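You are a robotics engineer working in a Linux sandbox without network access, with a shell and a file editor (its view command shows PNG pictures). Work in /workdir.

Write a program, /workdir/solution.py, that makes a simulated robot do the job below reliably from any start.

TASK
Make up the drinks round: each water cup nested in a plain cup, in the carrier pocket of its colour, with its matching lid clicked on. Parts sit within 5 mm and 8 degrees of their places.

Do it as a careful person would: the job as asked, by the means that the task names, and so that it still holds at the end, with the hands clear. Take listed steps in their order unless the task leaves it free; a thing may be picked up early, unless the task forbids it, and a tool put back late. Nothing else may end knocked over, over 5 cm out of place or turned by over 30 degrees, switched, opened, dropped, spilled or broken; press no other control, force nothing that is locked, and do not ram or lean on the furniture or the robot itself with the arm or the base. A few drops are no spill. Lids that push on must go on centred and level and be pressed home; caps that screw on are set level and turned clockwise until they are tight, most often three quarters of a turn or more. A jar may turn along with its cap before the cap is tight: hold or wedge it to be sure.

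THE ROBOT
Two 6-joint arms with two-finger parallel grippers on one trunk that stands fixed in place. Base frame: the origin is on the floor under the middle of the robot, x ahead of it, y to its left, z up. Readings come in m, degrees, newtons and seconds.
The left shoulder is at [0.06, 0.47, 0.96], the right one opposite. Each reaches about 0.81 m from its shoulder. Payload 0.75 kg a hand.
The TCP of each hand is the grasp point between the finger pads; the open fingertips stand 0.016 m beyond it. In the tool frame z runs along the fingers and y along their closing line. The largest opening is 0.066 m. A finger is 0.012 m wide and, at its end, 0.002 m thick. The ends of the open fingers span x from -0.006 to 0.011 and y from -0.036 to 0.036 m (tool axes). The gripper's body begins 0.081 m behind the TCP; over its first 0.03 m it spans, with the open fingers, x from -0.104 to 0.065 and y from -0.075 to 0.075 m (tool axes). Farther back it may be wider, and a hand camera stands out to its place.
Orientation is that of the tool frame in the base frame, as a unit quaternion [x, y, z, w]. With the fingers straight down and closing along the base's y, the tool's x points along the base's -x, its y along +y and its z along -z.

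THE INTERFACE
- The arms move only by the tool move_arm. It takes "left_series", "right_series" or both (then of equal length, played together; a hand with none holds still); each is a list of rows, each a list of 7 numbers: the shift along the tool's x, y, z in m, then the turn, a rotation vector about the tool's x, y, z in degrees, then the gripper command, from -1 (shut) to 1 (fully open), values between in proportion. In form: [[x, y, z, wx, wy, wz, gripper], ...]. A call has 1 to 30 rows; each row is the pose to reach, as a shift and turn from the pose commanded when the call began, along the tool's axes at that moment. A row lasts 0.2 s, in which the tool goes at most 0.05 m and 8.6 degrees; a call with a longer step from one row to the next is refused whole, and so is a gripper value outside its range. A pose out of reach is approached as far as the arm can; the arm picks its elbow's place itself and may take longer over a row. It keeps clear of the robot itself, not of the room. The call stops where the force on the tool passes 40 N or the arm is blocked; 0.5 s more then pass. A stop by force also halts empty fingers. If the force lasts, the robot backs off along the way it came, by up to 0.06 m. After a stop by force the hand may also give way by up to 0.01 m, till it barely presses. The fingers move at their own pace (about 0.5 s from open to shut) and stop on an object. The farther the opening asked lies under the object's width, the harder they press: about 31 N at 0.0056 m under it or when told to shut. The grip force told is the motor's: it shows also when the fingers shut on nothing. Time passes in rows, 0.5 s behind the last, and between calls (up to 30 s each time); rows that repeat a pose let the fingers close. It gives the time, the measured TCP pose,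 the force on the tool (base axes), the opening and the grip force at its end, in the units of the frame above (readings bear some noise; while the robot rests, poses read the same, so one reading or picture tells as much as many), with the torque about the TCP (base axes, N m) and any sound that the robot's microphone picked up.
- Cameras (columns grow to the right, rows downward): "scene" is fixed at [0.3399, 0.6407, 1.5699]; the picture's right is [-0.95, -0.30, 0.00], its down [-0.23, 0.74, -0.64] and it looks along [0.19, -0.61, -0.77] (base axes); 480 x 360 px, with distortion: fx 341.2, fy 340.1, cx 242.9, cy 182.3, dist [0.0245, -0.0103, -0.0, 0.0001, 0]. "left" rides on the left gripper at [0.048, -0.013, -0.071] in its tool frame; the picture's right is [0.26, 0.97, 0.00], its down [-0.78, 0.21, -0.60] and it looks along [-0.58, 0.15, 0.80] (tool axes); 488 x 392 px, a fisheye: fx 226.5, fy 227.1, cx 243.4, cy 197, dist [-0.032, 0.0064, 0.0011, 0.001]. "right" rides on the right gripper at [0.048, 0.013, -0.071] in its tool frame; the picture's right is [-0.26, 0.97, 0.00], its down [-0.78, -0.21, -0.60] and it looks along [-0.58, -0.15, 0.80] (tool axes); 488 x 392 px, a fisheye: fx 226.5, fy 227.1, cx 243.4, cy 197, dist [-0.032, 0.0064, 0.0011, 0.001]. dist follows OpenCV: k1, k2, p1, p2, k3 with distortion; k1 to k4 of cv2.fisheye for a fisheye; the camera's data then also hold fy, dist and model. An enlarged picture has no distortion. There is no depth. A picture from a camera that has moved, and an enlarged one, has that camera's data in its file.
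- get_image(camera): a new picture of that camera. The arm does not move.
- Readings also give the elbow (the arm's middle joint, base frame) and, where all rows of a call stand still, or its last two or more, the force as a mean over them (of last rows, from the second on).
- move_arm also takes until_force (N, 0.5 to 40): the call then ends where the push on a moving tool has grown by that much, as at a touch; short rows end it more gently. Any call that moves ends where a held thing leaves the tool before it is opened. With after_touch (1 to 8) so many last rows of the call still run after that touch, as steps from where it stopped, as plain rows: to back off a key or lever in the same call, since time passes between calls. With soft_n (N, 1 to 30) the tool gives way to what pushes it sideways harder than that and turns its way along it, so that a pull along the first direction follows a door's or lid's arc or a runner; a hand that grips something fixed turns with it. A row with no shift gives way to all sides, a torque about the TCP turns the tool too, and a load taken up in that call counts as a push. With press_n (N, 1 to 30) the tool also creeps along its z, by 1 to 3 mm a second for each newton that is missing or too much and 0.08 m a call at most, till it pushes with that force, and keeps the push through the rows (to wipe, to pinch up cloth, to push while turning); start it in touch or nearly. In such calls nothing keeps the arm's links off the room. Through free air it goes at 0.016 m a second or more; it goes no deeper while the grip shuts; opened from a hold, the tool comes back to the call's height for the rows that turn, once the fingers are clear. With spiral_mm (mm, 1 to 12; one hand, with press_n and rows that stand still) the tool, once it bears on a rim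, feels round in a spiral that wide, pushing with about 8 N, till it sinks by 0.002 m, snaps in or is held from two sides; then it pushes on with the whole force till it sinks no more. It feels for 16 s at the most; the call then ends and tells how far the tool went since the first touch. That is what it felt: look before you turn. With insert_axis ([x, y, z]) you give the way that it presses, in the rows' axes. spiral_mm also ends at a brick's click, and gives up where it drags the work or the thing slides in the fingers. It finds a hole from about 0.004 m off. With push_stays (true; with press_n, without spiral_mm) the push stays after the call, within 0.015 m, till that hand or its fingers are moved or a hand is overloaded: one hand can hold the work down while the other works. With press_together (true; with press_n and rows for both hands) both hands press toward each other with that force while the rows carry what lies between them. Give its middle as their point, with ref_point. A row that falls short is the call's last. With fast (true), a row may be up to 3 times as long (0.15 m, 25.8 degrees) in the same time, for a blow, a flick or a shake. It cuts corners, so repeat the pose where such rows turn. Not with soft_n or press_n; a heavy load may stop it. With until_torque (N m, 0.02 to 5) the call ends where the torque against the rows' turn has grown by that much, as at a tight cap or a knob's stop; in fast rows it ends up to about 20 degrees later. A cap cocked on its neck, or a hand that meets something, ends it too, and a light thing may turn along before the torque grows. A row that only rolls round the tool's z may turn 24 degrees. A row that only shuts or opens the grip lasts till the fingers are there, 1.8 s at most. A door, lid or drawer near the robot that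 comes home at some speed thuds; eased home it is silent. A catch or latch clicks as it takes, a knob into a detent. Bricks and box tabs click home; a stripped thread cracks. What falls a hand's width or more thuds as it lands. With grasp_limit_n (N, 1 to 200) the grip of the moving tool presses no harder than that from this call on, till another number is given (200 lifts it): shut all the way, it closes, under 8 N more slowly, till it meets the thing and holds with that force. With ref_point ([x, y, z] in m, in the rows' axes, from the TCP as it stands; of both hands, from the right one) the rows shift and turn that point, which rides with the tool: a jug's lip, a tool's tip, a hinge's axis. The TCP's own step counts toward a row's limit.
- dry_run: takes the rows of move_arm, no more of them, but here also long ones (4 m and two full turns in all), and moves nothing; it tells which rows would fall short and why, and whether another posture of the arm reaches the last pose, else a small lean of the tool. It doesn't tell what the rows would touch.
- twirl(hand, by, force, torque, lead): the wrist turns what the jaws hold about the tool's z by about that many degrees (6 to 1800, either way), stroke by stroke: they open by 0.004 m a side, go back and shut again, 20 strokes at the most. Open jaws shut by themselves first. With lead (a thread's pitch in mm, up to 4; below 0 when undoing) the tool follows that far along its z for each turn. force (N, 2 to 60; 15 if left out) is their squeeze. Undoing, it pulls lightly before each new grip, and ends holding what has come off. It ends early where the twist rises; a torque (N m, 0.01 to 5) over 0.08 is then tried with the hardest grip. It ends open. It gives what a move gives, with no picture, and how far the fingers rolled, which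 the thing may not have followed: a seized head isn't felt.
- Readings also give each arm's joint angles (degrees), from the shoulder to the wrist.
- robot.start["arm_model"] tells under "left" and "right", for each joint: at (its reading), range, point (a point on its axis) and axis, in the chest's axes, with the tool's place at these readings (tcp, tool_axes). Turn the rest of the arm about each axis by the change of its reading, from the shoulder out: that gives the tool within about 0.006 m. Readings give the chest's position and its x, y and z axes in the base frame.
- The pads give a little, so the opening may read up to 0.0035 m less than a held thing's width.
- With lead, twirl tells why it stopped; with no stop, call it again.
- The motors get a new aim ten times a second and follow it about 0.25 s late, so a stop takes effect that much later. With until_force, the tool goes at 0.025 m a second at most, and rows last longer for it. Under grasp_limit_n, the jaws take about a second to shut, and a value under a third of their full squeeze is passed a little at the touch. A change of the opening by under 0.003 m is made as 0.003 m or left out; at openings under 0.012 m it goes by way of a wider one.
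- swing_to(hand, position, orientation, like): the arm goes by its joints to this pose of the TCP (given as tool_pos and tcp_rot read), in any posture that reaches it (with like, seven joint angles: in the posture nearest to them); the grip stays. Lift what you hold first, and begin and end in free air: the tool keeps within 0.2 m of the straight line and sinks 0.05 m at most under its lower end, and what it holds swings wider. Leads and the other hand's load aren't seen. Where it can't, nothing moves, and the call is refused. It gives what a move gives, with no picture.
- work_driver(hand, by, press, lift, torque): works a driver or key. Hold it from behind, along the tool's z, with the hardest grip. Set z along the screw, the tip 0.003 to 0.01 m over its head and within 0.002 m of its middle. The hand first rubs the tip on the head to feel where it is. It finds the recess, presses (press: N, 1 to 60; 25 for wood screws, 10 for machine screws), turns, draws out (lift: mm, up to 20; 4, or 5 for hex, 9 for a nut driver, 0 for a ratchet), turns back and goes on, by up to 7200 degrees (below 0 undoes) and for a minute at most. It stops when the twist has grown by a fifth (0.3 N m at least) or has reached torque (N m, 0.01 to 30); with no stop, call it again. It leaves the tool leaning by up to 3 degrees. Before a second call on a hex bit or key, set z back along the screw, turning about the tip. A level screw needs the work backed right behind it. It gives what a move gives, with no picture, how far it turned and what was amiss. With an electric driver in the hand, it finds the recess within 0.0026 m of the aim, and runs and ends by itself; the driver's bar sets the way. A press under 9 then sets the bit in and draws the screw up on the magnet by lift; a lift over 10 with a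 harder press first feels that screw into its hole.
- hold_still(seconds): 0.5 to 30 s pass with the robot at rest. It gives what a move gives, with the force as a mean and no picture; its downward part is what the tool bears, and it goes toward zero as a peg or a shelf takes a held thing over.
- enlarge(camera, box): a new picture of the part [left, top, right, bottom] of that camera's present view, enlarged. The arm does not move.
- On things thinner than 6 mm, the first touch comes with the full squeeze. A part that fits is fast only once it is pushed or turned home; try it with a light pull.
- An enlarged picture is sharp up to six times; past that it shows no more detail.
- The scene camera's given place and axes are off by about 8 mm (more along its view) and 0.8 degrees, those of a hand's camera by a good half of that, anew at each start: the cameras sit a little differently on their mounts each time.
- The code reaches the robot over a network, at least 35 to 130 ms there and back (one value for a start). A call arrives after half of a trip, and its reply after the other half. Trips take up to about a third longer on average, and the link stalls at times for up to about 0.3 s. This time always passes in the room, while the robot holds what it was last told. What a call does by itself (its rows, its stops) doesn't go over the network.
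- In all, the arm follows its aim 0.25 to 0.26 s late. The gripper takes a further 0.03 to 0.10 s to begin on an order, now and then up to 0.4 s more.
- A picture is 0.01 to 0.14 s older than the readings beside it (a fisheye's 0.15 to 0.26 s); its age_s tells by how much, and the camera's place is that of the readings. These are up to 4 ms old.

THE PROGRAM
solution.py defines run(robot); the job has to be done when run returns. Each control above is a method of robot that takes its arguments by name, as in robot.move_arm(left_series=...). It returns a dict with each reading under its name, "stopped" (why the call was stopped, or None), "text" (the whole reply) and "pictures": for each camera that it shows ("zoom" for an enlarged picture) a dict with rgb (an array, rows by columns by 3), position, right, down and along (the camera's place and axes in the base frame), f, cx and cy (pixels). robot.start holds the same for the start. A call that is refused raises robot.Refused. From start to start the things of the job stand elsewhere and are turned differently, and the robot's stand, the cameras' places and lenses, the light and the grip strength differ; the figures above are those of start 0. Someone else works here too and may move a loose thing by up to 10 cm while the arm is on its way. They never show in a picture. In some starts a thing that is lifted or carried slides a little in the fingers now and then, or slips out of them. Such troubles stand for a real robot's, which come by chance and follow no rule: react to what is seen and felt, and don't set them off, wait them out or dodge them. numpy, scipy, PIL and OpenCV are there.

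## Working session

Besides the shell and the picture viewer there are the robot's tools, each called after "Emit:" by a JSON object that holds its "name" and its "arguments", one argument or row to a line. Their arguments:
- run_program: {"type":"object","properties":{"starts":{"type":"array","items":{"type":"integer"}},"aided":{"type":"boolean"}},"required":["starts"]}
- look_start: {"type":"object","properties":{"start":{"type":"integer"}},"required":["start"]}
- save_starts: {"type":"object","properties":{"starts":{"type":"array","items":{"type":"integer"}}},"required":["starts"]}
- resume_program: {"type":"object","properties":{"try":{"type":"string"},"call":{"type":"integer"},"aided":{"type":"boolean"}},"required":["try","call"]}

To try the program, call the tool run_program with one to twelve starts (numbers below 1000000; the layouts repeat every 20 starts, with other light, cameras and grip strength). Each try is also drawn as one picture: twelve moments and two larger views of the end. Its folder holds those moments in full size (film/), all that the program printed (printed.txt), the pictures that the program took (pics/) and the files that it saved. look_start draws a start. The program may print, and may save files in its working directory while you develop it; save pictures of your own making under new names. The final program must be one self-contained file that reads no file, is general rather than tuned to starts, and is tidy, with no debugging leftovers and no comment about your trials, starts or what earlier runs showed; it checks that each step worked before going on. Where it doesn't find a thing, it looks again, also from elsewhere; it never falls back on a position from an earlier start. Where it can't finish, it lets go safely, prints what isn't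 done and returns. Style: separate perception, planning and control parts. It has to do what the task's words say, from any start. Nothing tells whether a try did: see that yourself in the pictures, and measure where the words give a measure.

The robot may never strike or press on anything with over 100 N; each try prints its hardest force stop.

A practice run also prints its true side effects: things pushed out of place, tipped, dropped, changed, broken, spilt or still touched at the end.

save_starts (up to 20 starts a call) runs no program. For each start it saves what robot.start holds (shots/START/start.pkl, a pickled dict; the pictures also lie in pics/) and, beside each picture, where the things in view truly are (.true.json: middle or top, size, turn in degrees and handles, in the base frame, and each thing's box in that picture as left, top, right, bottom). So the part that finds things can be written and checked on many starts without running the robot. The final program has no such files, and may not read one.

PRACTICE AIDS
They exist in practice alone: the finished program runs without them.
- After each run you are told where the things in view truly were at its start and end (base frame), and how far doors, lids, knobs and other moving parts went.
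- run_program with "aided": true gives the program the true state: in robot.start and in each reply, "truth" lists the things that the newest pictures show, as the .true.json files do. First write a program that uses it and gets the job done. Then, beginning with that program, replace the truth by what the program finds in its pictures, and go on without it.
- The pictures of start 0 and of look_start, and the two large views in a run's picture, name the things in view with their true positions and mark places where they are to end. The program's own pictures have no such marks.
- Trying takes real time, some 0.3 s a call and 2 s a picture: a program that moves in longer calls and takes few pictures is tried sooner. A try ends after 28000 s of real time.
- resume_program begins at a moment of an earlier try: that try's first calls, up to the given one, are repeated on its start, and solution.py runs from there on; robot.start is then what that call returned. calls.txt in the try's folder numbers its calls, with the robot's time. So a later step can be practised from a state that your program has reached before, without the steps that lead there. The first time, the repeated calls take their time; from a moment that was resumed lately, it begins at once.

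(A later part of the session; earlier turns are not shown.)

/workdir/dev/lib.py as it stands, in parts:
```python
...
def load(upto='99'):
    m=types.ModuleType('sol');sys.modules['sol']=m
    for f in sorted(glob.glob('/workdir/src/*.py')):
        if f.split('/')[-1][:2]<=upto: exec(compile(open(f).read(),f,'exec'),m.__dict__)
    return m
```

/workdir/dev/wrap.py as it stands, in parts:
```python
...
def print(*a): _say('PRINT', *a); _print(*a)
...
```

```bash
cd /workdir && sed -n 1,120p src/10_perception.py
```

```text
# ======================================================================================
# Perception, first part: pictures, the outlines of things, fitting them and finding them
# ======================================================================================

CHANNELS = ("white", "light", "dark") + COLOURS
HUES = {"red": 0, "yellow": 44, "green": 135, "blue": 218}
# Shares of an outline's points that lie on edges in the picture.
CERTAIN, CONFIRMED, DOUBTFUL, REFUTED = 0.72, 0.55, 0.4, 0.3


class Picture:
    """One picture of a hand camera, with the camera's pose as it is believed to be."""

    def __init__(self, data):
        self.focal = np.array([data["f"], data["fy"]])
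        self.centre = np.array([data["cx"], data["cy"]])
        self.distortion = data["dist"]
        axes = np.array([data["right"], data["down"], data["along"]]).T
        self.pose = Pose(data["position"], Rotation.from_matrix(axes).as_matrix())
        rgb = cv2.GaussianBlur(np.asarray(data["rgb"], np.float32), (0, 0), 0.7)
        self.rgb = rgb * (150 / max(np.percentile(rgb.mean(2), 85), 20)).astype(np.float32)
        r, g, b = cv2.split(self.rgb)
        # Each channel falls from the inside of its kind of outline to the outside.
        self.channels = [self.rgb.min(2), self.rgb.mean(2), -self.rgb.max(2),
                         r - 1.4 * g, 1.5 * (g - r), b - r, (r + g) / 2 - 1.5 * b]
        rows, columns = np.indices(r.shape)
        self.clear = np.hypot(columns - self.centre[0], rows - self.centre[1]) < 1.03 * data["f"]
        self.clear[:4] = self.clear[-4:] = self.clear[:, :4] = self.clear[:, -4:] = False

    def pixels(self, points):
        local = (points - self.pose.p) @ self.pose.R
        radius = np.hypot(local[..., 0], local[..., 1]) + 1e-12
        angle = np.minimum(np.arctan2(radius, local[..., 2]), 1.6)
        bent = angle * np.polyval([*self.distortion[::-1], 1], angle ** 2)
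        return local[..., :2] * (bent / radius)[..., None] * self.focal + self.centre

    def slopes(self, points, normals):
        """How fast the points' pixels move along `normals` as the points move along x, y, z."""
        here = self.pixels(points)
        return np.stack([((self.pixels(points + step) - here) * normals).sum(1)
                         for step in np.eye(3) * 1e-5], 1) / 1e-5

    @staticmethod
    def sample(image, pixels):
        grid = np.atleast_3d(pixels[None] if pixels.ndim == 2 else pixels).astype(np.float32)
        values = cv2.remap(image, grid, None, cv2.INTER_LINEAR, borderMode=cv2.BORDER_REPLICATE)
        return values[0] if pixels.ndim == 2 else values

    def is_clear(self, pixels):
        index = np.rint(np.clip(pixels, 0, np.array(self.clear.shape[::-1]) - 1)).astype(int)
        return self.clear[index[..., 1], index[..., 0]]

    def mask_fingers(self, tool, opening):
        covered = np.zeros(self.clear.shape, np.uint8)
        blade = np.array([TIP_FRONT, TIP_BACK, FINGER_HEEL, FINGER_KNEE])
        for side in (-1, 1):
            for corners in (blade, np.vstack([blade[2:], FINGER_ROOT])):
                hull = self.pixels(tool @ on_finger(corners, side, opening))
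                cv2.fillConvexPoly(covered, cv2.convexHull(np.rint(hull).astype(np.int32)), 1)
        self.clear &= cv2.dilate(covered, np.ones((9, 9), np.uint8)) == 0

    def shades_at(self, points):
        return self.sample(self.rgb, self.pixels(points))


def colour_labels(rgb):
    """For each colour of the parts, and for the tray, where a float image shows it."""
    hue, saturation, value = cv2.split(cv2.cvtColor(rgb, cv2.COLOR_RGB2HSV))

    def near(middle, spread):
        return (np.abs((hue - middle + 180) % 360 - 180) < spread) & (value > 14)

    return {"red": near(HUES["red"] - 4, 14) & (saturation > 0.5),
            "yellow": near(HUES["yellow"], 14) & (saturation > 0.62),
            "green": near(HUES["green"], 40) & (saturation > 0.3),
            "blue": near(HUES["blue"], 25) & (saturation > 0.42),
            "white": (saturation < 0.33) & (value > 30),
            "tray": near(18, 16) & (saturation > 0.2) & (saturation < 0.62)}


def main_colour(shades):
    """The colour that these samples show; None if there is no clear answer.  A label or a glint
    is white too, so white takes more evidence than the other colours."""
    shares = {colour: mask.mean() for colour, mask in colour_labels(shades[None]).items()}
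    best = max(COLOURS, key=shares.get)
    if shares[best] > 0.3:
        return best
    return "white" if len(shades) >= 36 and shares["white"] > 0.9 and shares[best] < 0.03 else None


class Outline:
    """Points on visible edges, each with the edge's direction, its outward side and channel."""

    def __init__(self):
        self.rows = np.zeros((0, 13))

    def add(self, points, along, outward, channel, spacing, keep=True, spread=0.0, any_change=0.0):
        """`spread`: by how many pixels blur pushes this kind of edge outward.  `any_change`: how
        much a change of colour in any sense counts, for edges that depend on light and backdrop."""
        rows = np.empty((len(points), 13))
        rows[:, :3], rows[:, 3:6], rows[:, 6:9] = points, along, outward
        rows[:, 9:] = CHANNELS.index(channel), spacing, spread, any_change
        self.rows = np.vstack([self.rows, rows[np.broadcast_to(keep, len(rows))]])

    def add_disc(self, centre, radius, channel, count, side=1):
        radial = ring(count)
        self.add(centre + radius * radial, np.cross(UP, radial), side * radial, channel,
                 2 * math.pi * radius / count)

    def add_ridge(self, eye, radius, height, below, above, channel, keep=True, any_change=0.0):
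        """Where a circle between two faces, with these (outward, upward) normals, is a horizon."""
        radial = ring(56)
        points, along = radius * radial + height * UP, np.cross(UP, radial)
        sight = unit(eye - points)
        first, second = (radial * face[0] + UP * face[1] for face in (below, above))
        outward = np.cross(along, sight)
        outward *= np.sign((outward * (first + second)).sum(1))[:, None]
        horizon = (first * sight).sum(1) * (second * sight).sum(1) < 0
        keep = keep(points) if callable(keep) else keep
        self.add(points, along, outward, channel, 2 * math.pi * radius / 56, horizon & keep,
```

```bash
cd /workdir && ls -d runs/*_start* | wc -l; for f in $(grep -l -E "left the tool|not in the fingers" runs/0[2-4]*_start*/printed.txt); do echo "== $f"; grep -E "left the tool|not in the fingers|Not done|made up" $f | cut -c1-110; done 2>/dev/null | head -120
```

```text
182
== runs/020_start41/printed.txt
Setback: the plain cup is not in the fingers as it should be
The round is made up.
== runs/030_start48/printed.txt
Setback: the left arm was stopped: stopped in row 8 (left hand): the held thing left the tool; the commanded p
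Setback: the right arm was stopped: stopped in row 12 (right hand): the held thing left the tool; the commande
The round is made up.
== runs/030_start50/printed.txt
Setback: the left arm was stopped: stopped in row 12 (left hand): the held thing left the tool; the commanded 
The round is made up.
== runs/031_start56/printed.txt
Setback: the plain cup is not in the fingers as it should be
The round is made up.
== runs/031_start59/printed.txt
Setback: the left arm was stopped: stopped in row 1 (left hand): the held thing left the tool; the commanded p
Setback: the left arm was stopped: stopped in row 12 (left hand): the held thing left the tool; the commanded 
Setback: the right arm was stopped: stopped in row 17 (right hand): the held thing left the tool; the commande
Not done: the green lid of the green pocket, the red water cup of the red pocket, the red lid of the red pocke
== runs/031_start62/printed.txt
Setback: the right arm was stopped: stopped in row 4 (right hand): the held thing left the tool; the commanded
The round is made up.
== runs/031_start70/printed.txt
Setback: the plain cup is not in the fingers as it should be
The round is made up.
== runs/035_start41/printed.txt
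Setback: the left arm was stopped: stopped in row 6 (left hand): the held thing left the tool; the commanded p
The round is made up.
== runs/035_start55/printed.txt
Setback: the left arm was stopped: stopped in row 1 (left hand): the held thing left the tool; the commanded p
Setback: the left arm was stopped: stopped in row 10 (left hand): the held thing left the tool; the commanded 
== runs/039_start63/printed.txt
Setback: the plain cup is not in the fingers as it should be
The round is made up.
== runs/039_start64/printed.txt
Setback: the right arm was stopped: stopped in row 8 (right hand): the held thing left the tool; the commanded
Setback: the right arm was stopped: stopped in row 8 (right hand): the held thing left the tool; the commanded
Setback: the right arm was stopped: stopped in row 18 (right hand): the held thing left the tool; the commande
Not done: the plain cup of the yellow pocket, the yellow water cup of the yellow pocket, the yellow lid of the
== runs/039_start67/printed.txt
Setback: the right arm was stopped: stopped in row 11 (right hand): the held thing left the tool; the commande
Not done: the blue water cup of the blue pocket, the blue lid of the blue pocket.
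== runs/039_start71/printed.txt
Setback: the plain cup is not in the fingers as it should be
Setback: the right arm was stopped: stopped in row 7 (right hand): the held thing left the tool; the commanded
The round is made up.
== runs/039_start72/printed.txt
Setback: the plain cup is not in the fingers as it should be
The round is made up.
== runs/039_start76/printed.txt
Setback: the plain cup is not in the fingers as it should be
The round is made up.
== runs/040_start71/printed.txt
Setback: the left arm was stopped: stopped in row 1 (left hand): the held thing left the tool; the commanded p
The round is made up.
== runs/040_start76/printed.txt
Setback: the plain cup is not in the fingers as it should be
Setback: the plain cup is not in the fingers as it should be
Setback: the plain cup is not in the fingers as it should be
The round is made up.
== runs/042_start88/printed.txt
Setback: the right arm was stopped: stopped in row 22 (right hand): the held thing left the tool; the commande
Not done: the red water cup of the red pocket, the red lid of the red pocket.
== runs/043_start83/printed.txt
Setback: the left arm was stopped: stopped in row 9 (left hand): the held thing left the tool; the commanded p
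Setback: the left arm was stopped: stopped in row 6 (left hand): the held thing left the tool; the commanded p
The round is made up.
== runs/047_start102/printed.txt
Setback: the left arm was stopped: stopped in row 8 (left hand): the held thing left the tool; the commanded p
The round is made up.
== runs/047_start115/printed.txt
Setback: the right arm was stopped: stopped in row 23 (right hand): the held thing left the tool; the commande
Not done: the red lid of the red pocket.
```

```bash
cd /workdir && for d in 043_start83 047_start102; do echo == $d; grep -n -B9 -A3 "PRINT Setback.*left the tool" runs/$d/log.txt | cut -c1-170; done
```

```text
== 043_start83
49-  #42 LOOK13 l t80 [0.1 0.5 0.4] [0.1 0.  0.1]  C:100 pc:99 pc:93 
50-  steered z0.779 [1.5 0.8 2.8] [ 0.3 -0.7 -0.1] q [33.1 29.4 91.4 -0.2 40.   4. ]
51-   #43 l move n6 err [ 1.6 -1.   1. ] [-0.  -0.4  0.1] want [-0.04, 2.97, 0.55, 0.3, -2.8, 0.01] miss [0.13, -0.11, 0.07, -0.1, -0.39, 0.32] F [1.7, -1.7, 4.0]
52-   #44 l move n1 err [-0.1 -0.1 -0.1] [-0.  -0.  -0.2] want [-0.11, 0.11, -0.07, 0.01, 0.39, -0.05] miss [-0.01, -0.03, 0.1, 0.09, -0.12, -0.22] F [-6.5, 3.1, 2.6]
53-  #45 LOOK14 l t84 [ 0.5 -0.1 -0.3] [ 0.1 -0.  -0.1]  pc:100 pc:86 
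54-  steered z0.755 [ 0.4 -0.  -0.4] [ 0.1 -0.1 -0. ] q [33.1 32.3 92.   0.1 37.1  4.1]
55-   #46 fingers 0.055 -> 0.0552 force 1.1 drift [0.2 0.2 0.3]
56-   #47 ODD {'stopped': 'stopped in row 9 (left hand): the held thing left the tool; the commanded pose is now the measured one'}
57-   #47 l move n9 err [ -2.    1.1 -11.5] [0.3 0.2 0.3] want [0.0, -8.12, -5.56, 0.24, 13.68, -0.34] miss [0.07, 0.59, 1.36, -0.54, -1.77, 0.59] F [-3.8, 3.2, -1.8]
58:PRINT Setback: the left arm was stopped: stopped in row 9 (left hand): the held thing left the tool; the commanded pose is now the measured one
59-   #48 l move n1 err [ 4.1 -0.9 12.2] [-0.2 -1.2 -0. ] want [0.0, -0.83, -1.0, 0.04, 1.83, -0.06] miss [0.0, -0.95, -0.73, 0.25, 0.5, -0.14] F [3.8, -2.4, -3.8]
60-STEP at call 49
61-   #51 l move n6 err [ 2.9  0.6 -0.1] [ 0.  -0.1  0.1] want [-0.43, -16.09, 6.28, 1.45, 18.59, -4.19] miss [-0.06, 0.46, -0.59, -0.05, -0.01, 0.08] F [9.8, -7.2, 0.8]
--
178- DELIVER plain cup
179-   #142 l move n19 err [-1.3 -1.5 -2.9] [ 0.2  0.1 -0. ] want [19.69, 62.08, -100.37, 7.8, 38.05, -11.23] miss [0.21, -0.25, 0.97, -0.31, -0.61, 0.2] F [-15.2, 20.9, 
180-  #143 LOOK43 l t256 [-0.4 -0.9 -1. ] [ 0.   0.2 -0.1] HELD 0.98 sq0.059 [-0.2 -0.1  0.3] [ 0.  -0.3 -0. ] C:88 rwc:93 bwc:95 pc:93 pc:100 
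181-   #144 l move n8 err [-1.   0.1 -1.6] [-0.2  0.2 -0.1] want [-0.26, 3.04, 3.17, 0.92, -6.21, -0.94] miss [-0.09, 0.03, 0.18, 0.35, 0.03, -0.3] F [1.3, -3.4, 4.8]
182-  #145 LOOK44 l t259 [0.1 0.3 0.2] [-0.   0.1  0. ] HELD 0.94 sq0.058 [-0.   0.  -0.1] [0.  0.1 0. ] C:99 gl:100 rwc:90 bwc:91 pc:81 pc:96 
183-  steered z0.795 [-1.   0.4 -1.5] [-0.2  0.4 -0.1] q [52.6 57.8 42.8  7.2 37.2 -8.2]
184-   #146 l move n6 err [ 0.5  0.9 -0.3] [-0.2  0.2  0.1] want [0.12, 2.1, 1.78, 0.21, -4.3, -0.41] miss [-0.13, 0.4, -0.81, 0.18, 0.6, -0.03] F [3.2, -3.4, 3.9]
185-   #147 ODD {'stopped': 'stopped in row 6 (left hand): the held thing left the tool; the commanded pose is now the measured one'}
186-   #147 l move n3 err [-1.3 -0.7 -3.9] [-0.2  0.1 -0.2] want [0.11, 0.05, 0.91, -0.0, -1.14, -0.21] miss [-0.05, 0.08, 0.59, 0.66, -0.49, -0.63] F [4.4, -5.8, 0.7]
187:PRINT Setback: the left arm was stopped: stopped in row 6 (left hand): the held thing left the tool; the commanded pose is now the measured one
188-   #148 l move n9 err [ 3.4  0.5 21.5] [ 0.2 -1.7 -0.3] want [-0.02, -5.63, -6.51, -1.51, 12.08, 1.94] miss [-0.05, -1.56, -0.38, 0.14, 0.25, -0.46] F [-2.5, 2.6, -6.
189-STEP at call 148
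190- DELIVER plain cup
== 047_start102
85-  #72 LOOK22 l t129 [ 0.1 -0.3 -0.3] [ 0. -0.  0.]  pc:100 bl:100 
86-  steered z0.755 [0.7 0.9 0.1] [ 0.3 -0.2  0.2] q [ 28.1  28.4 100.6  -5.7  30.3   2.3]
87-   #73 fingers 0.055 -> 0.0552 force 1.2 drift [0.5 0.5 0.2]
88-   #74 l move n9 err [ 2.6 -0.7 -0.7] [-0.1 -0.2  0.2] want [0.01, -8.86, -5.29, 0.91, 14.14, -1.12] miss [0.05, 0.4, -0.44, 0.02, -0.1, 0.23] F [-0.4, -0.1, -7.2]
89-  #75 LOOK23 l t134 [-0.4  0.6  0.5] [-0.   0.  -0.1] HELD 0.90 sq0.057 [ 0.6  1.2 -0.2] [-0.1  0.1  0. ] C:100 bl:100 
90-STEP at call 75
91- DELIVER plain cup
92-   #76 ODD {'stopped': 'stopped in row 8 (left hand): the held thing left the tool; the commanded pose is now the measured one'}
93-   #76 l move n13 err [-39.4 142.1  -0.1] [-0.1 -0.  15.7] want [25.64, 21.64, -37.01, 1.8, 15.22, -5.39] miss [-13.36, -12.21, 21.53, -0.94, -9.29, 2.92] F [2.1, -1.3
94:PRINT Setback: the left arm was stopped: stopped in row 8 (left hand): the held thing left the tool; the commanded pose is now the measured one
95-STEP at call 76
96- DELIVER plain cup
97-   #78 l move n8 err [-0.3  0.  -0.3] [-0.1 -0.2 -0.1] want [13.41, 11.92, -21.59, 0.97, 9.39, -2.9] miss [-0.07, -0.23, 0.5, 0.18, -0.43, -0.2] F [-8.9, 11.9, -1.8]
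```

```bash
cd /workdir && cat src/00_geometry.py | sed -n 1,230p
```

```text
"""Make up the drinks round: plain cups into the carrier, water cups into them, lids on top.

The arms' readings are too coarse for this, so every grasp and placement is steered by the hand
cameras.  Lengths are in metres and angles in radians, in the robot's base frame.
"""
import math
from dataclasses import dataclass

import cv2
import numpy as np
from scipy.spatial import ConvexHull
from scipy.spatial.transform import Rotation

# ======================================================================================
# Geometry: poses, the parts' and the hand's dimensions, the arm's kinematics
# ======================================================================================

DEG = math.pi / 180
UP = np.array([0.0, 0.0, 1.0])
HANDS = ("left", "right")
COLOURS = ("red", "green", "blue", "yellow")

TRAY_Z = 0.755
CUP_HEIGHT, CUP_FOOT, CUP_MOUTH = 0.062, 0.0223, 0.030  # radii of the wall, low and high
RIM_RADIUS, RIM_BEAD = 0.0296, 0.0009
LID_HEIGHT, LID_RADIUS, BOSS_RADIUS, SIP_RADIUS = 0.017, 0.0326, 0.0243, 0.0177
SKIRT_HEIGHT, FLANGE_HEIGHT, FLANGE_RADIUS = 0.0031, 0.006, 0.0307
CARRIER_HEIGHT, CARRIER_HALF = 0.032, 0.094
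POCKET_OFFSET, POCKET_RADIUS, DOT_OFFSET, DOT_RADIUS = 0.046, 0.029, 0.080, 0.009
CORNERS = np.array([[1.0, 1, 0], [-1, 1, 0], [-1, -1, 0], [1, -1, 0]])
# Height of each layer's foot over what it sits in: plain cup, water cup, lid.
LAYERS, SEAT_HEIGHTS = (0, 1, 2), (0.004, 0.013, 0.058)

OPENING, PAD_GIVE = 0.066, 0.002  # a held part is that much wider than the opening reads
# Corners of a finger in the tool frame, with y counted outward from its tip.
TIP_FRONT, TIP_BACK = np.array([0.0111, 0.0, 0.0150]), np.array([0.0001, -0.0002, 0.0147])
FINGER_HEEL, FINGER_KNEE = np.array([-0.0229, 0.0061, -0.05]), np.array([0.0195, 0.0184, -0.03])
FINGER_ROOT = np.array([[0.022, 0.018, -0.03], [0.028, 0.03, -0.037], [0.028, 0.044, -0.05],
                        [0.02, 0.044, -0.075], [-0.03, 0.006, -0.075], [-0.03, 0.04, -0.075]])


def unit(v):
    return v / np.maximum(np.linalg.norm(v, axis=-1, keepdims=True), 1e-12)


def wrap(angle):
    return (angle + math.pi) % (2 * math.pi) - math.pi


def bearing(v):
    return math.atan2(v[1], v[0])


def turn(vector):
    """The rotation matrix of a rotation vector."""
    return cv2.Rodrigues(np.array(vector, float))[0]


def turned(x, y, angle):
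    return x * np.cos(angle) - y * np.sin(angle), x * np.sin(angle) + y * np.cos(angle)


def ring(count):
    angles = np.arange(count) * 2 * math.pi / count
    return np.stack([np.cos(angles), np.sin(angles), 0 * angles], 1)


def tool_axes(azimuth, tilt):
    """Fingers leaning from straight down toward `azimuth`, and closing along a level line."""
    return turn(UP * azimuth) @ turn([0, -tilt, 0]) @ np.diag([-1.0, 1.0, -1.0])


def on_finger(points, side, opening):
    return (points + [0, opening / 2, 0]) * [1, side, 1]


class Pose:
    """A place `p` and axes `R`.  Twists are a shift, then a turn about `p`, in the outer axes."""

    def __init__(self, p, R=None):
        self.p = np.array(p, float)
        self.R = np.eye(3) if R is None else R

    def __matmul__(self, other):
        if isinstance(other, Pose):
            return Pose(self @ other.p, self.R @ other.R)
        return np.asarray(other) @ self.R.T + self.p

    def inverse(self):
        return Pose(-self.p @ self.R, self.R.T)

    def shifted(self, shift):
        return Pose(self.p + shift, self.R)

    def moved(self, twist):
        return Pose(self.p + twist[:3], turn(twist[3:]) @ self.R)

    def twist_to(self, other):
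        return np.r_[other.p - self.p, Rotation.from_matrix(other.R @ self.R.T).as_rotvec()]

    def spun(self, angle):
        """The pose turned about its own z axis."""
        return Pose(self.p, self.R @ turn(UP * angle))

    @property
    def yaw(self):
        return bearing(self.R[:, 0])

    @property
    def lean(self):
        """The angle of the z axis from upright."""
        return math.acos(min(1.0, self.R[2, 2]))


def standing(place, yaw=0.0):
    """An upright pose on the tray."""
    return Pose([place[0], place[1], TRAY_Z]).spun(yaw)


class Chain:
    """Kinematics of one arm: waist, shoulder, elbow, forearm roll, wrist bend, tool roll."""

    def __init__(self, start, hand):
        model = start["arm_model"][hand]
        chest = Pose(start["chest position"], np.array(start["chest axes"]).T)
        self.used = [j for j, (low, high) in enumerate(model["range"]) if high > low]
        self.rest = np.radians(model["at"])[self.used]
        self.limits = np.radians(model["range"])[self.used]
        self.points = chest @ np.array(model["point"])[self.used]
        self.axes = unit(np.array(model["axis"])[self.used] @ chest.R.T)
        axes = Rotation.from_matrix(chest.R @ np.array(model["tool_axes"]).T).as_matrix()
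        self.tool = Pose(chest @ model["tcp"], axes)
        self.shoulder, elbow, wrist = self.points[[1, 2, 4]]
        self.upper_arm = np.linalg.norm(elbow - self.shoulder)
        self.forearm = np.linalg.norm(wrist - elbow)
        self.hand_length = np.linalg.norm(self.tool.p - wrist)
        across = self.axes[1] * np.sign(np.cross(UP, wrist - self.shoulder) @ self.axes[1])
        senses = [UP, across, across, wrist - elbow, across, self.tool.R[:, 2]]
        self.signs = np.sign((self.axes * senses).sum(1))
        self.zeros = self.rest - self.signs * self.bends(self.tool.p, self.tool.R)

    def forward(self, q):
        """The tool's pose, its Jacobian and the places of the joints."""
        link, axes, points = Pose([0, 0, 0]), [], []
        for axis, point, angle in zip(self.axes, self.points, q - self.rest):
            axes.append(link.R @ axis)
            points.append(link @ point)
            R = turn(axis * angle)
            link = link @ Pose(point - R @ point, R)
        tool, axes, points = link @ self.tool, np.array(axes), np.array(points)
        return tool, np.vstack([np.cross(axes, tool.p - points).T, axes.T]), points

    def bends(self, places, axes):
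        """For many tool poses at once, each joint's angle from the arm standing straight up,
        with the elbow on top; NaN where a pose is out of reach."""
        x, y, z = np.moveaxis(places - self.hand_length * axes[..., 2] - self.shoulder, -1, 0)
        upper, fore, waist = self.upper_arm, self.forearm, np.arctan2(y, x)
        cosine = (x * x + y * y + z * z - upper ** 2 - fore ** 2) / (2 * upper * fore)
        elbow = np.arccos(np.where(np.abs(cosine) < 1, cosine, np.nan))
        shoulder = (np.arctan2(np.hypot(x, y), z)
                    - np.arctan2(fore * np.sin(elbow), upper + fore * np.cos(elbow)))
        x, y, z = np.moveaxis(axes, (-2, -1), (0, 1))
        x, y = turned(x, y, -waist)
        z, x = turned(z, x, -shoulder - elbow)
        roll = wrap(2 * np.arctan2(y[2], x[2])) / 2
        x, y = turned(x, y, -roll)
        return np.stack([waist, shoulder, elbow, roll,
                         np.arctan2(x[2], z[2]), np.arctan2(y[0], y[1])], -1)

    def joints_for(self, bends):
        return self.zeros + self.signs * bends

    def joints_at(self, pose, near):
        """The joint angles for `pose` that lie closest to `near`."""
        weight = np.r_[[1 / 0.0001] * 3, [1 / (0.06 * DEG)] * 3]
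        q, pull = near.copy(), np.eye(6) / (0.5 * DEG)
        for _ in range(4):
            tool, jacobian, _ = self.forward(q)
            rows = np.vstack([jacobian * weight[:, None], pull])
            q += np.linalg.lstsq(rows, np.r_[tool.twist_to(pose) * weight, pull @ (near - q)],
                                 rcond=None)[0]
        return q


class Thing:
    """A cup, a lid or the carrier.  Its frame stands at the middle of its foot; a lid's x axis
    points at its sip hole.  A plain cup is "white"; the carrier has a colour for each pocket."""

    def __init__(self, kind, colour, pose):
        self.kind, self.colour, self.pose = kind, colour, pose
        self.pinch, self.squeeze = np.zeros(3), 0.0  # along which line, and by what share, it gives
        self.slot = None  # where its six numbers lie in the scene's state
        self.match = None  # the share of its outline that the newest picture confirmed
        self.clicked = False  # whether a lid was heard to go home
        self.shades = np.zeros((0, 3), np.float32)  # what all pictures have shown of a cup's wall

    def __str__(self):
        if self.kind == "cup":
            return "plain cup" if self.colour == "white" else f"{self.colour} water cup"
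        return "carrier" if self.kind == "carrier" else f"{self.colour} lid"

    @property
    def height(self):
        return {"cup": CUP_HEIGHT, "lid": LID_HEIGHT, "carrier": CARRIER_HEIGHT}[self.kind]

    @property
    def width(self):
        """The size of a part where the fingers take it."""
        return 2 * (RIM_RADIUS + RIM_BEAD if self.kind == "cup" else BOSS_RADIUS)

    @property
    def shape(self):
        return np.eye(3) - self.squeeze * np.outer(self.pinch, self.pinch)

    def local(self, points):
        return (self.pose.inverse() @ points) @ np.linalg.inv(self.shape)

    @property
    def top(self):
        return self.pose @ (UP * self.height)


def part_of_stack(colour, layer, pose=None):
    """The part that belongs in that layer of the pocket with that colour."""
    return Thing("lid" if layer == 2 else "cup", colour if layer else "white", pose)
```

```bash
cd /workdir && python3 dev/lh.py '03[0-9]_*' '04[0-9]_*' > /tmp/lh.txt; wc -l /tmp/lh.txt; grep -E "dz-[1-9]" /tmp/lh.txt | cut -c1-190; grep Setback /tmp/lh.txt | cut -c1-170
```

```text
368 /tmp/lh.txt
12 /030_start45 r ['0.2', '0.9', '-0.1'] op0505 [50.5 F8.3 dz0.3 r0.3] [50.2 F8.6 dz-1.4 r1.0] [50.2 F7.8 dz-0.2 r0.4]
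12 /030_start50 l ['1.1', '-0.3', '0.8'] op0492 [49.2 F9.8 dz0.8 r0.4] [48.8 F8.4 dz-1.6 r0.3]
12 /031_start52 l ['0.1', '0.1', '0.5'] op0490 [49.0 F9.4 dz0.7 r0.5] [49.0 F9.5 dz0.1 r0.9] [49.0 F8.9 dz-0.8 r7.9] [49.0 F8.8 dz-1.3 r0.8]
12 /031_start56 l ['0.3', '-0.7', '-0.8'] op0505 [50.3 F10.6 dz0.2 r0.2] [50.2 F10.5 dz-1.1 r4.3] [50.2 F10.9 dz-1.1 r3.9] [50.2 F11.0 dz-0.9 r2.9]
16 /034_start45 r ['-0.3', '0.3', '-0.6'] op0502 [50.2 F8.1 dz0.4 r0.4] [49.3 F8.2 dz-2.0 r1.0]
16 /034_start45 r ['-0.4', '-0.7', '-0.5'] op0499 [49.9 F18.1 dz0.3 r0.7] [48.4 F15.7 dz-4.5 r1.5]
16 /034_start45 r ['0.5', '-0.5', '0.8'] op0499 [49.9 F6.8 dz0.2 r0.4] [49.3 F5.2 dz-1.8 r0.9]
16 /034_start47 r ['0.4', '0.5', '0.1'] op0498 [48.8 F18.7 dz-2.6 r2.1] [48.8 F18.9 dz-0.2 r0.2]
16 /034_start51 r ['-1.', '0.4', '0.2'] op0503 [50.3 F8.8 dz1.4 r0.0] [48.8 F8.0 dz-2.9 r1.6]
16 /034_start51 r ['-0.6', '0.', '-0.8'] op0507 [50.7 F6.3 dz0.4 r0.3] [49.9 F4.4 dz-1.9 r1.7]
16 /034_start55 r ['-0.7', '-0.', '-0.7'] op0502 [50.2 F6.4 dz0.5 r0.4] [49.6 F4.9 dz-1.7 r1.2]
16 /034_start59 r ['0.2', '0.4', '0.7'] op0505 [50.5 F4.5 dz0.4 r0.2] [50.2 F3.2 dz-1.8 r0.4]
16 /034_start59 r ['0.3', '-0.3', '-0.1'] op0502 [50.2 F3.6 dz0.6 r0.4] [49.0 F4.9 dz-2.5 r0.9]
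16 /034_start70 r ['0.7', '0.1', '1.2'] op0495 [49.5 F17.8 dz0.2 r0.2] [49.2 F18.6 dz-1.3 r2.8]
16 /034_start70 r ['0.5', '-0.3', '0.9'] op0495 [49.5 F18.1 dz0.5 r0.4] [48.8 F19.3 dz-1.4 r1.7]
16 /034_start70 r ['0.4', '0.2', '0.6'] op0492 [49.2 F19.0 dz0.3 r0.6] [48.5 F19.4 dz-2.4 r1.1]
16 047_start115 l ['-0.2', '-0.2', '-0.9'] op0501 [50.1 F10.3 dz0.5 r0.4] [49.5 F8.8 dz-2.0 r0.5] [49.5 F9.4 dz0.4 r0.3]
20 /030_start43 r ['1.', '-0.2', '0.7'] op0501 [50.1 F9.1 dz0.7 r0.4] [49.5 F8.8 dz-1.7 r0.3] [49.5 F9.1 dz-0.1 r0.2]
20 /030_start46 r ['-0.5', '0.7', '-0.1'] op0500 [50.0 F9.7 dz0.3 r0.3] [49.3 F9.7 dz-1.7 r0.4] [49.3 F9.3 dz-0.4 r0.3]
24 /030_start46 r ['-0.4', '1.', '-0.2'] op0500 [50.0 F7.8 dz1.2 r0.4] [49.7 F8.6 dz-1.0 r2.2] [49.7 F8.3 dz-0.5 r0.2]
24 /043_start88 r ['-0.7', '0.2', '-1.'] op0504 [50.4 F9.0 dz0.4 r0.2] [50.4 F8.5 dz-0.1 r0.2] [49.5 F9.0 dz-2.4 r1.1]
32 /030_start48 r ['0.1', '0.4', '1.4'] op0498 [48.8 F9.8 dz-1.1 r0.4] [48.8 F9.5 dz0.0 r0.2] [48.8 F10.1 dz0.0 r0.1]
32 /035_start51 r ['0.4', '-0.2', '1.3'] op0491 [49.1 F8.4 dz0.1 r0.1] [48.4 F8.8 dz-1.8 r1.0] [48.4 F9.2 dz-0.1 r0.1]
32 047_start111 r ['-1.2', '0.3', '-0.5'] op0496 [49.6 F8.3 dz0.9 r0.2] [49.0 F8.0 dz-1.8 r0.3] [49.0 F8.4 dz0.0 r0.0]
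32 047_start113 l ['0.8', '0.5', '-0.6'] op0496 [49.6 F9.2 dz1.0 r0.4] [48.8 F8.2 dz-2.9 r1.1] [48.8 F8.9 dz-0.3 r0.1]
36 /031_start51 r ['0.8', '0.5', '-0.1'] op0499 [49.1 F9.0 dz-1.3 r0.6] [48.4 F8.6 dz-2.0 r0.9] [48.4 F8.5 dz-0.2 r0.3]
36 047_start115 r ['-0.4', '-0.7', '0.9'] op0498 [48.9 F8.8 dz-1.8 r1.2] Setback: the right arm was stopped: stopped in row 23 (right han
40 047_start119 l ['0.7', '-0.', '-0.'] op0498 [49.8 F7.8 dz0.3 r0.1] [49.2 F8.7 dz-1.1 r0.3] [49.2 F9.1 dz0.0 r0.1]
44 /035_start59 r ['0.', '0.2', '-0.5'] op0505 [49.4 F8.2 dz-0.4 r0.7] [48.6 F8.7 dz-1.6 r1.1] [48.6 F8.1 dz0.1 r1.4]
48 /043_start82 l ['-0.2', '0.2', '-0.3'] op0490 [49.0 F9.2 dz-0.3 r0.2] [48.4 F9.3 dz-1.8 r0.4] [48.4 F9.2 dz0.0 r0.3] [48.4 F8.9 dz-0.0 r0.0]
12 /031_start58 r None Setback: the green lid has moved
16 /031_start75 r None Setback: the yellow lid has moved
16 /034_start56 l ['-0.1', '-0.1', '-0.5'] op0505 [50.5 F5.1 dz0.3 r0.4] [50.5 F5.3 dz0.1 r0.1] Setback: the left arm was stopped: left hand out of reach, appro
16 047_start111 r None Setback: the yellow lid has moved
32 /040_start71 r ['0.1', '-0.2', '-1.2'] op0497 [49.7 F10.5 dz0.7 r0.2] [49.7 F10.4 dz-0.1 r0.1] Setback: something is in the way of the right hand
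36 047_start115 r ['-0.4', '-0.7', '0.9'] op0498 [48.9 F8.8 dz-1.8 r1.2] Setback: the right arm was stopped: stopped in row 23 (right han
40 /030_start55 r None Setback: the red lid has moved
40 /035_start23 r ['-0.5', '1.3', '-0.4'] op0499 Setback: the right arm was stopped: right hand out of reach, app
40 /035_start55 r None Setback: the red lid cannot be taken as planned
40 /035_start55 r None Setback: the red lid cannot be taken as planned
44 /031_start59 r ['-0.2', '1.', '-0.1'] op0502 [50.2 F8.2 dz0.7 r0.1] Setback: the right arm was stopped: stopped in row 17 (right han
```

```bash
cd /workdir && grep -E "TAKE .* lid|SEATED .* lid" runs/047_start112/log.txt runs/047_start113/log.txt | cut -c1-170; grep -h -E "SEATED .* lid" runs/04[3-7]*/log.txt | python3 -c "
import sys,re,numpy as np
v=np.array([[float(x) for x in re.findall(r'\[(.*?)\]',l)[1].split()] for l in sys.stdin]);print(len(v));print(np.sort(v[:,2]))"
```

```text
runs/047_start112/log.txt:TAKE left red lid [337.1 -10.6 754.9] pocket 3 tilt 32 cost 3.2
runs/047_start112/log.txt: SEATED red lid [-0.5  2.2 -1.4] [-0.6  0.5  2.3] 0.9858909429084173 [540.9   6.5 829.5]
runs/047_start112/log.txt:TAKE left blue lid [340.2 169.3 754.7] pocket 2 tilt 20 cost 1.1
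runs/047_start112/log.txt: SEATED blue lid [-0.8 -0.2 -2. ] [ 0.  -0.4 -0.8] 1.0 [449.   -3.2 827.9]
runs/047_start112/log.txt:TAKE left green lid [ 335.7 -100.9  754.7] pocket 0 tilt 32 cost 3.6
runs/047_start112/log.txt: SEATED green lid [-0.6 -0.8 -2. ] [-0.6  0.1 -0.1] 1.0 [529.3  98.4 826.8]
runs/047_start112/log.txt:TAKE left yellow lid [339.6  79.1 754.7] pocket 1 tilt 12 cost 0.5
runs/047_start112/log.txt: SEATED yellow lid [-1.   1.2 -1.7] [-0.7 -0.3 -0.8] 0.8947368421052632 [438.7  88.4 829.2]
runs/047_start113/log.txt:TAKE left blue lid [318.4 198.3 754.8] pocket 3 tilt 32 cost 4.1
runs/047_start113/log.txt: SEATED blue lid [-1.5  0.8 -1.9] [-1.   0.5 -0.3] 1.0 [532.5  -3.8 829.6]
runs/047_start113/log.txt:TAKE left red lid [334.9  -4.7 754.9] pocket 0 tilt 20 cost 0.2
runs/047_start113/log.txt: SEATED red lid [-0.6  0.4 -1.6] [-1.   0.3  1. ] 0.9846153846153847 [533.8  88.4 827.4]
runs/047_start113/log.txt:TAKE left yellow lid [333.8  84.9 754.8] pocket 2 tilt 20 cost 0.1
runs/047_start113/log.txt: SEATED yellow lid [-0.8  0.3 -2.1] [-0.4  0.2 -0.3] 1.0 [442.2  -5.7 827.5]
runs/047_start113/log.txt:TAKE left green lid [ 322.5 -138.7  754.6] pocket 1 tilt 32 cost 2.0
runs/047_start113/log.txt: SEATED green lid [-0.9  1.  -2.2] [ 0.   0.3 -0.3] 1.0 [439.9  88.2 826.9]
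63
[-1.6 -1.5 -1.4 -1.3 -1.3 -1.2 -0.9 -0.9 -0.9 -0.8 -0.8 -0.8 -0.8 -0.8
 -0.5 -0.4 -0.3 -0.3 -0.3 -0.3 -0.2 -0.2 -0.2 -0.1 -0.1 -0.1 -0.1  0.
 -0.   0.   0.1  0.2  0.2  0.2  0.3  0.3  0.3  0.3  0.4  0.4  0.4  0.4
  0.5  0.5  0.5  0.6  0.6  0.6  0.8  0.8  0.9  0.9  1.   1.2  1.2  1.3
  1.3  1.3  1.4  1.6  1.7  1.7  2.3]
```

```bash
cd /workdir && cat > dev/yw.py <<'E'
import glob,sys,pickle,numpy as np
allv=[]
for d in sorted(sum([glob.glob('/workdir/runs/'+g) for g in sys.argv[1:]],[])):
    try: D=pickle.load(open(d+'/dev.pkl','rb'))
    except Exception: continue
    T=[L['truth'] for L in D['looks'] if L['truth']]
    if not T: continue
    t=T[-1]; c=[x for x in t if 'carrier' in x['name']]
    if not c: continue
    out=[]
    for x in t:
        if 'lid' in x['name'] and x['centre'][2]>0.83:
            e=(x['yaw']-c[0]['yaw']+45)%90-45; out.append((x['centre'][:2],e,x['tilt'])); allv.append(e)
    print(d[-12:],c[0]['yaw'],out)
print(np.sort(allv))
E
python3 dev/yw.py '047_*' '043_*' '040_*'; grep -n "def read_sip_hole" -A42 src/10_perception.py
```

```text
/040_start64 -90.0 [([0.595, 0.059], 0.0, 0), ([0.594, -0.032], -3.0, 0), ([0.501, 0.06], 0.0, 0), ([0.502, -0.033], -1.0, 0)]
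/040_start67 -92.0 [([0.583, -0.07], 1.0, 0), ([0.578, -0.162], 2.0, 0), ([0.489, -0.067], 1.0, 0), ([0.487, -0.16], 2.0, 0)]
/040_start71 -90.0 [([0.633, -0.025], 0.0, 0), ([0.632, -0.12], 2.0, 0), ([0.541, -0.028], -1.0, 0), ([0.54, -0.119], 1.0, 0)]
/040_start76 180.0 [([0.527, 0.104], 1.0, 0), ([0.434, 0.105], -1.0, 0), ([0.527, 0.196], -2.0, 0), ([0.435, 0.197], -2.0, 0)]
/043_start77 -89.0 [([0.536, 0.082], 1.0, 0), ([0.536, -0.009], -1.0, 0), ([0.443, 0.082], -2.0, 0), ([0.446, -0.01], 1.0, 0)]
/043_start82 -90.0 [([0.521, -0.01], -2.0, 0), ([0.522, -0.1], -1.0, 0), ([0.43, -0.01], 3.0, 0), ([0.429, -0.103], 1.0, 0)]
/043_start83 -92.0 [([0.579, -0.013], 1.0, 0), ([0.576, -0.105], 1.0, 0), ([0.487, -0.01], 0.0, 0), ([0.484, -0.102], 0.0, 0)]
/043_start88 -91.0 [([0.577, -0.04], 0.0, 0), ([0.576, -0.132], 1.0, 0), ([0.485, -0.038], 1.0, 0), ([0.485, -0.13], -1.0, 0)]
047_start102 -90.0 [([0.522, -0.008], -1.0, 0), ([0.523, -0.1], 0.0, 0), ([0.429, -0.011], 2.0, 0), ([0.43, -0.102], -1.0, 0)]
047_start103 -91.0 [([0.578, -0.01], 0.0, 0), ([0.576, -0.103], 0.0, 0), ([0.487, -0.01], 1.0, 0), ([0.485, -0.102], -1.0, 0)]
047_start108 -91.0 [([0.577, -0.039], 0.0, 0), ([0.577, -0.13], 0.0, 0), ([0.486, -0.037], 1.0, 0), ([0.484, -0.129], 0.0, 0)]
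047_start109 -89.0 [([0.54, 0.046], 0.0, 0), ([0.542, -0.047], 2.0, 0), ([0.447, 0.045], 1.0, 0), ([0.45, -0.046], 0.0, 0)]
047_start110 -88.0 [([0.629, -0.006], 0.0, 0), ([0.633, -0.097], 3.0, 0), ([0.538, -0.007], 1.0, 0), ([0.541, -0.1], -1.0, 0)]
047_start111 -90.0 [([0.634, -0.026], 0.0, 0), ([0.633, -0.119], 1.0, 0), ([0.541, -0.028], -1.0, 0), ([0.54, -0.119], 1.0, 0)]
047_start112 -173.0 [([0.539, 0.011], 6.0, 0), ([0.447, 0.001], -1.0, 0), ([0.527, 0.103], 0.0, 0), ([0.436, 0.092], -1.0, 0)]
047_start113 -90.0 [([0.536, 0.087], 1.0, 0), ([0.534, -0.005], -4.0, 0), ([0.442, 0.087], 0.0, 0), ([0.444, -0.007], 0.0, 0)]
047_start114 -91.0 [([0.534, 0.063], 1.0, 0), ([0.532, -0.033], 1.0, 0), ([0.44, 0.063], 0.0, 0), ([0.44, -0.03], 1.0, 0)]
047_start115 -90.0 [([0.535, -0.051], 1.0, 0), ([0.442, 0.042], 2.0, 0), ([0.44, -0.052], 0.0, 0)]
047_start117 -89.0 [([0.537, 0.082], 0.0, 0), ([0.538, -0.009], 0.0, 0), ([0.443, 0.081], -1.0, 0), ([0.446, -0.011], 0.0, 0)]
047_start119 -90.0 [([0.593, 0.107], -1.0, 0), ([0.592, 0.013], 0.0, 0), ([0.502, 0.105], 0.0, 0), ([0.5, 0.015], 0.0, 0)]
[-4. -3. -2. -2. -2. -2. -1. -1. -1. -1. -1. -1. -1. -1. -1. -1. -1. -1.
 -1. -1. -1.  0.  0.  0.  0.  0.  0.  0.  0.  0.  0.  0.  0.  0.  0.  0.
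  0.  0.  0.  0.  0.  0.  0.  0.  0.  0.  0.  0.  1.  1.  1.  1.  1.  1.
  1.  1.  1.  1.  1.  1.  1.  1.  1.  1.  1.  1.  1.  1.  1.  1.  2.  2.
  2.  2.  2.  2.  3.  3.  6.]
373:def read_sip_hole(picture, lid, others):
374-    """Turn the lid's frame so that its x axis points at the sip hole, if that shows."""
375-    radial = ring(120)
376-    rings = [lid.pose @ ((SIP_RADIUS + d) * radial + LID_HEIGHT * UP) for d in (-0.001, 0, 0.001)]
377-    seen = in_sight(picture, rings[1], [other for other in others if other is not lid])
378-    sight = (picture.pose.p - lid.top) @ lid.pose.R
379-    if seen.mean() < 0.5 or sight[2] < 0.2 * np.linalg.norm(sight):
380-        return
381-    light = picture.sample(picture.rgb, picture.pixels(np.array(rings))).max(2).mean(0)
382-    beside = np.minimum(np.roll(light, 8), np.roll(light, -8))
383-    dip = (1 - light / np.maximum(beside, 1)) * (seen & np.roll(seen, 8) & np.roll(seen, -8))
384-    hole = dip.argmax()
385-    if dip[hole] > 0.3:
386-        around = radial @ radial[hole] > math.cos(24 * DEG)
387-        darkness = np.maximum((light[hole] + beside[hole]) / 2 - light, 0)
388-        lid.pose = lid.pose.spun(bearing(darkness[around] @ radial[around]))
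389-
390-
391-class TopView:
392-    """The picture redrawn as seen from above on a level plane, for finding parts by template."""
393-
394-    CELL, MARGIN = 0.0015, 90
395-
396-    def __init__(self, picture, height, others):
397-        eye = picture.pose.p
398-        axis = np.arange(-0.36, 0.36, self.CELL)
399-        self.points = np.dstack(np.broadcast_arrays(eye[0] + axis[:, None], eye[1] + axis, height))
400-        self.picture, self.pixels = picture, picture.pixels(self.points)
401-        distance = np.hypot(axis[:, None], axis)
402-        self.seen = picture.is_clear(self.pixels) & (distance < 2.2 * (eye[2] - height))
403-        for other in others:
404-            self.seen[self.seen] = ~behind(other, self.points[self.seen], eye)
405-
406-    def layer(self, image):
407-        """The image on the plane, with a border, and NaN where the plane is not in view."""
408-        values = np.where(self.seen, self.picture.sample(np.float32(image), self.pixels), np.nan)
409-        return self.bordered(values)
410-
411-    def bordered(self, values):
412-        return np.pad(np.float32(values), self.MARGIN, constant_values=np.nan)
413-
414-    def at(self, layer, offset):
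415-        i, j = np.rint(offset[:2] / self.CELL).astype(int) + self.MARGIN
```

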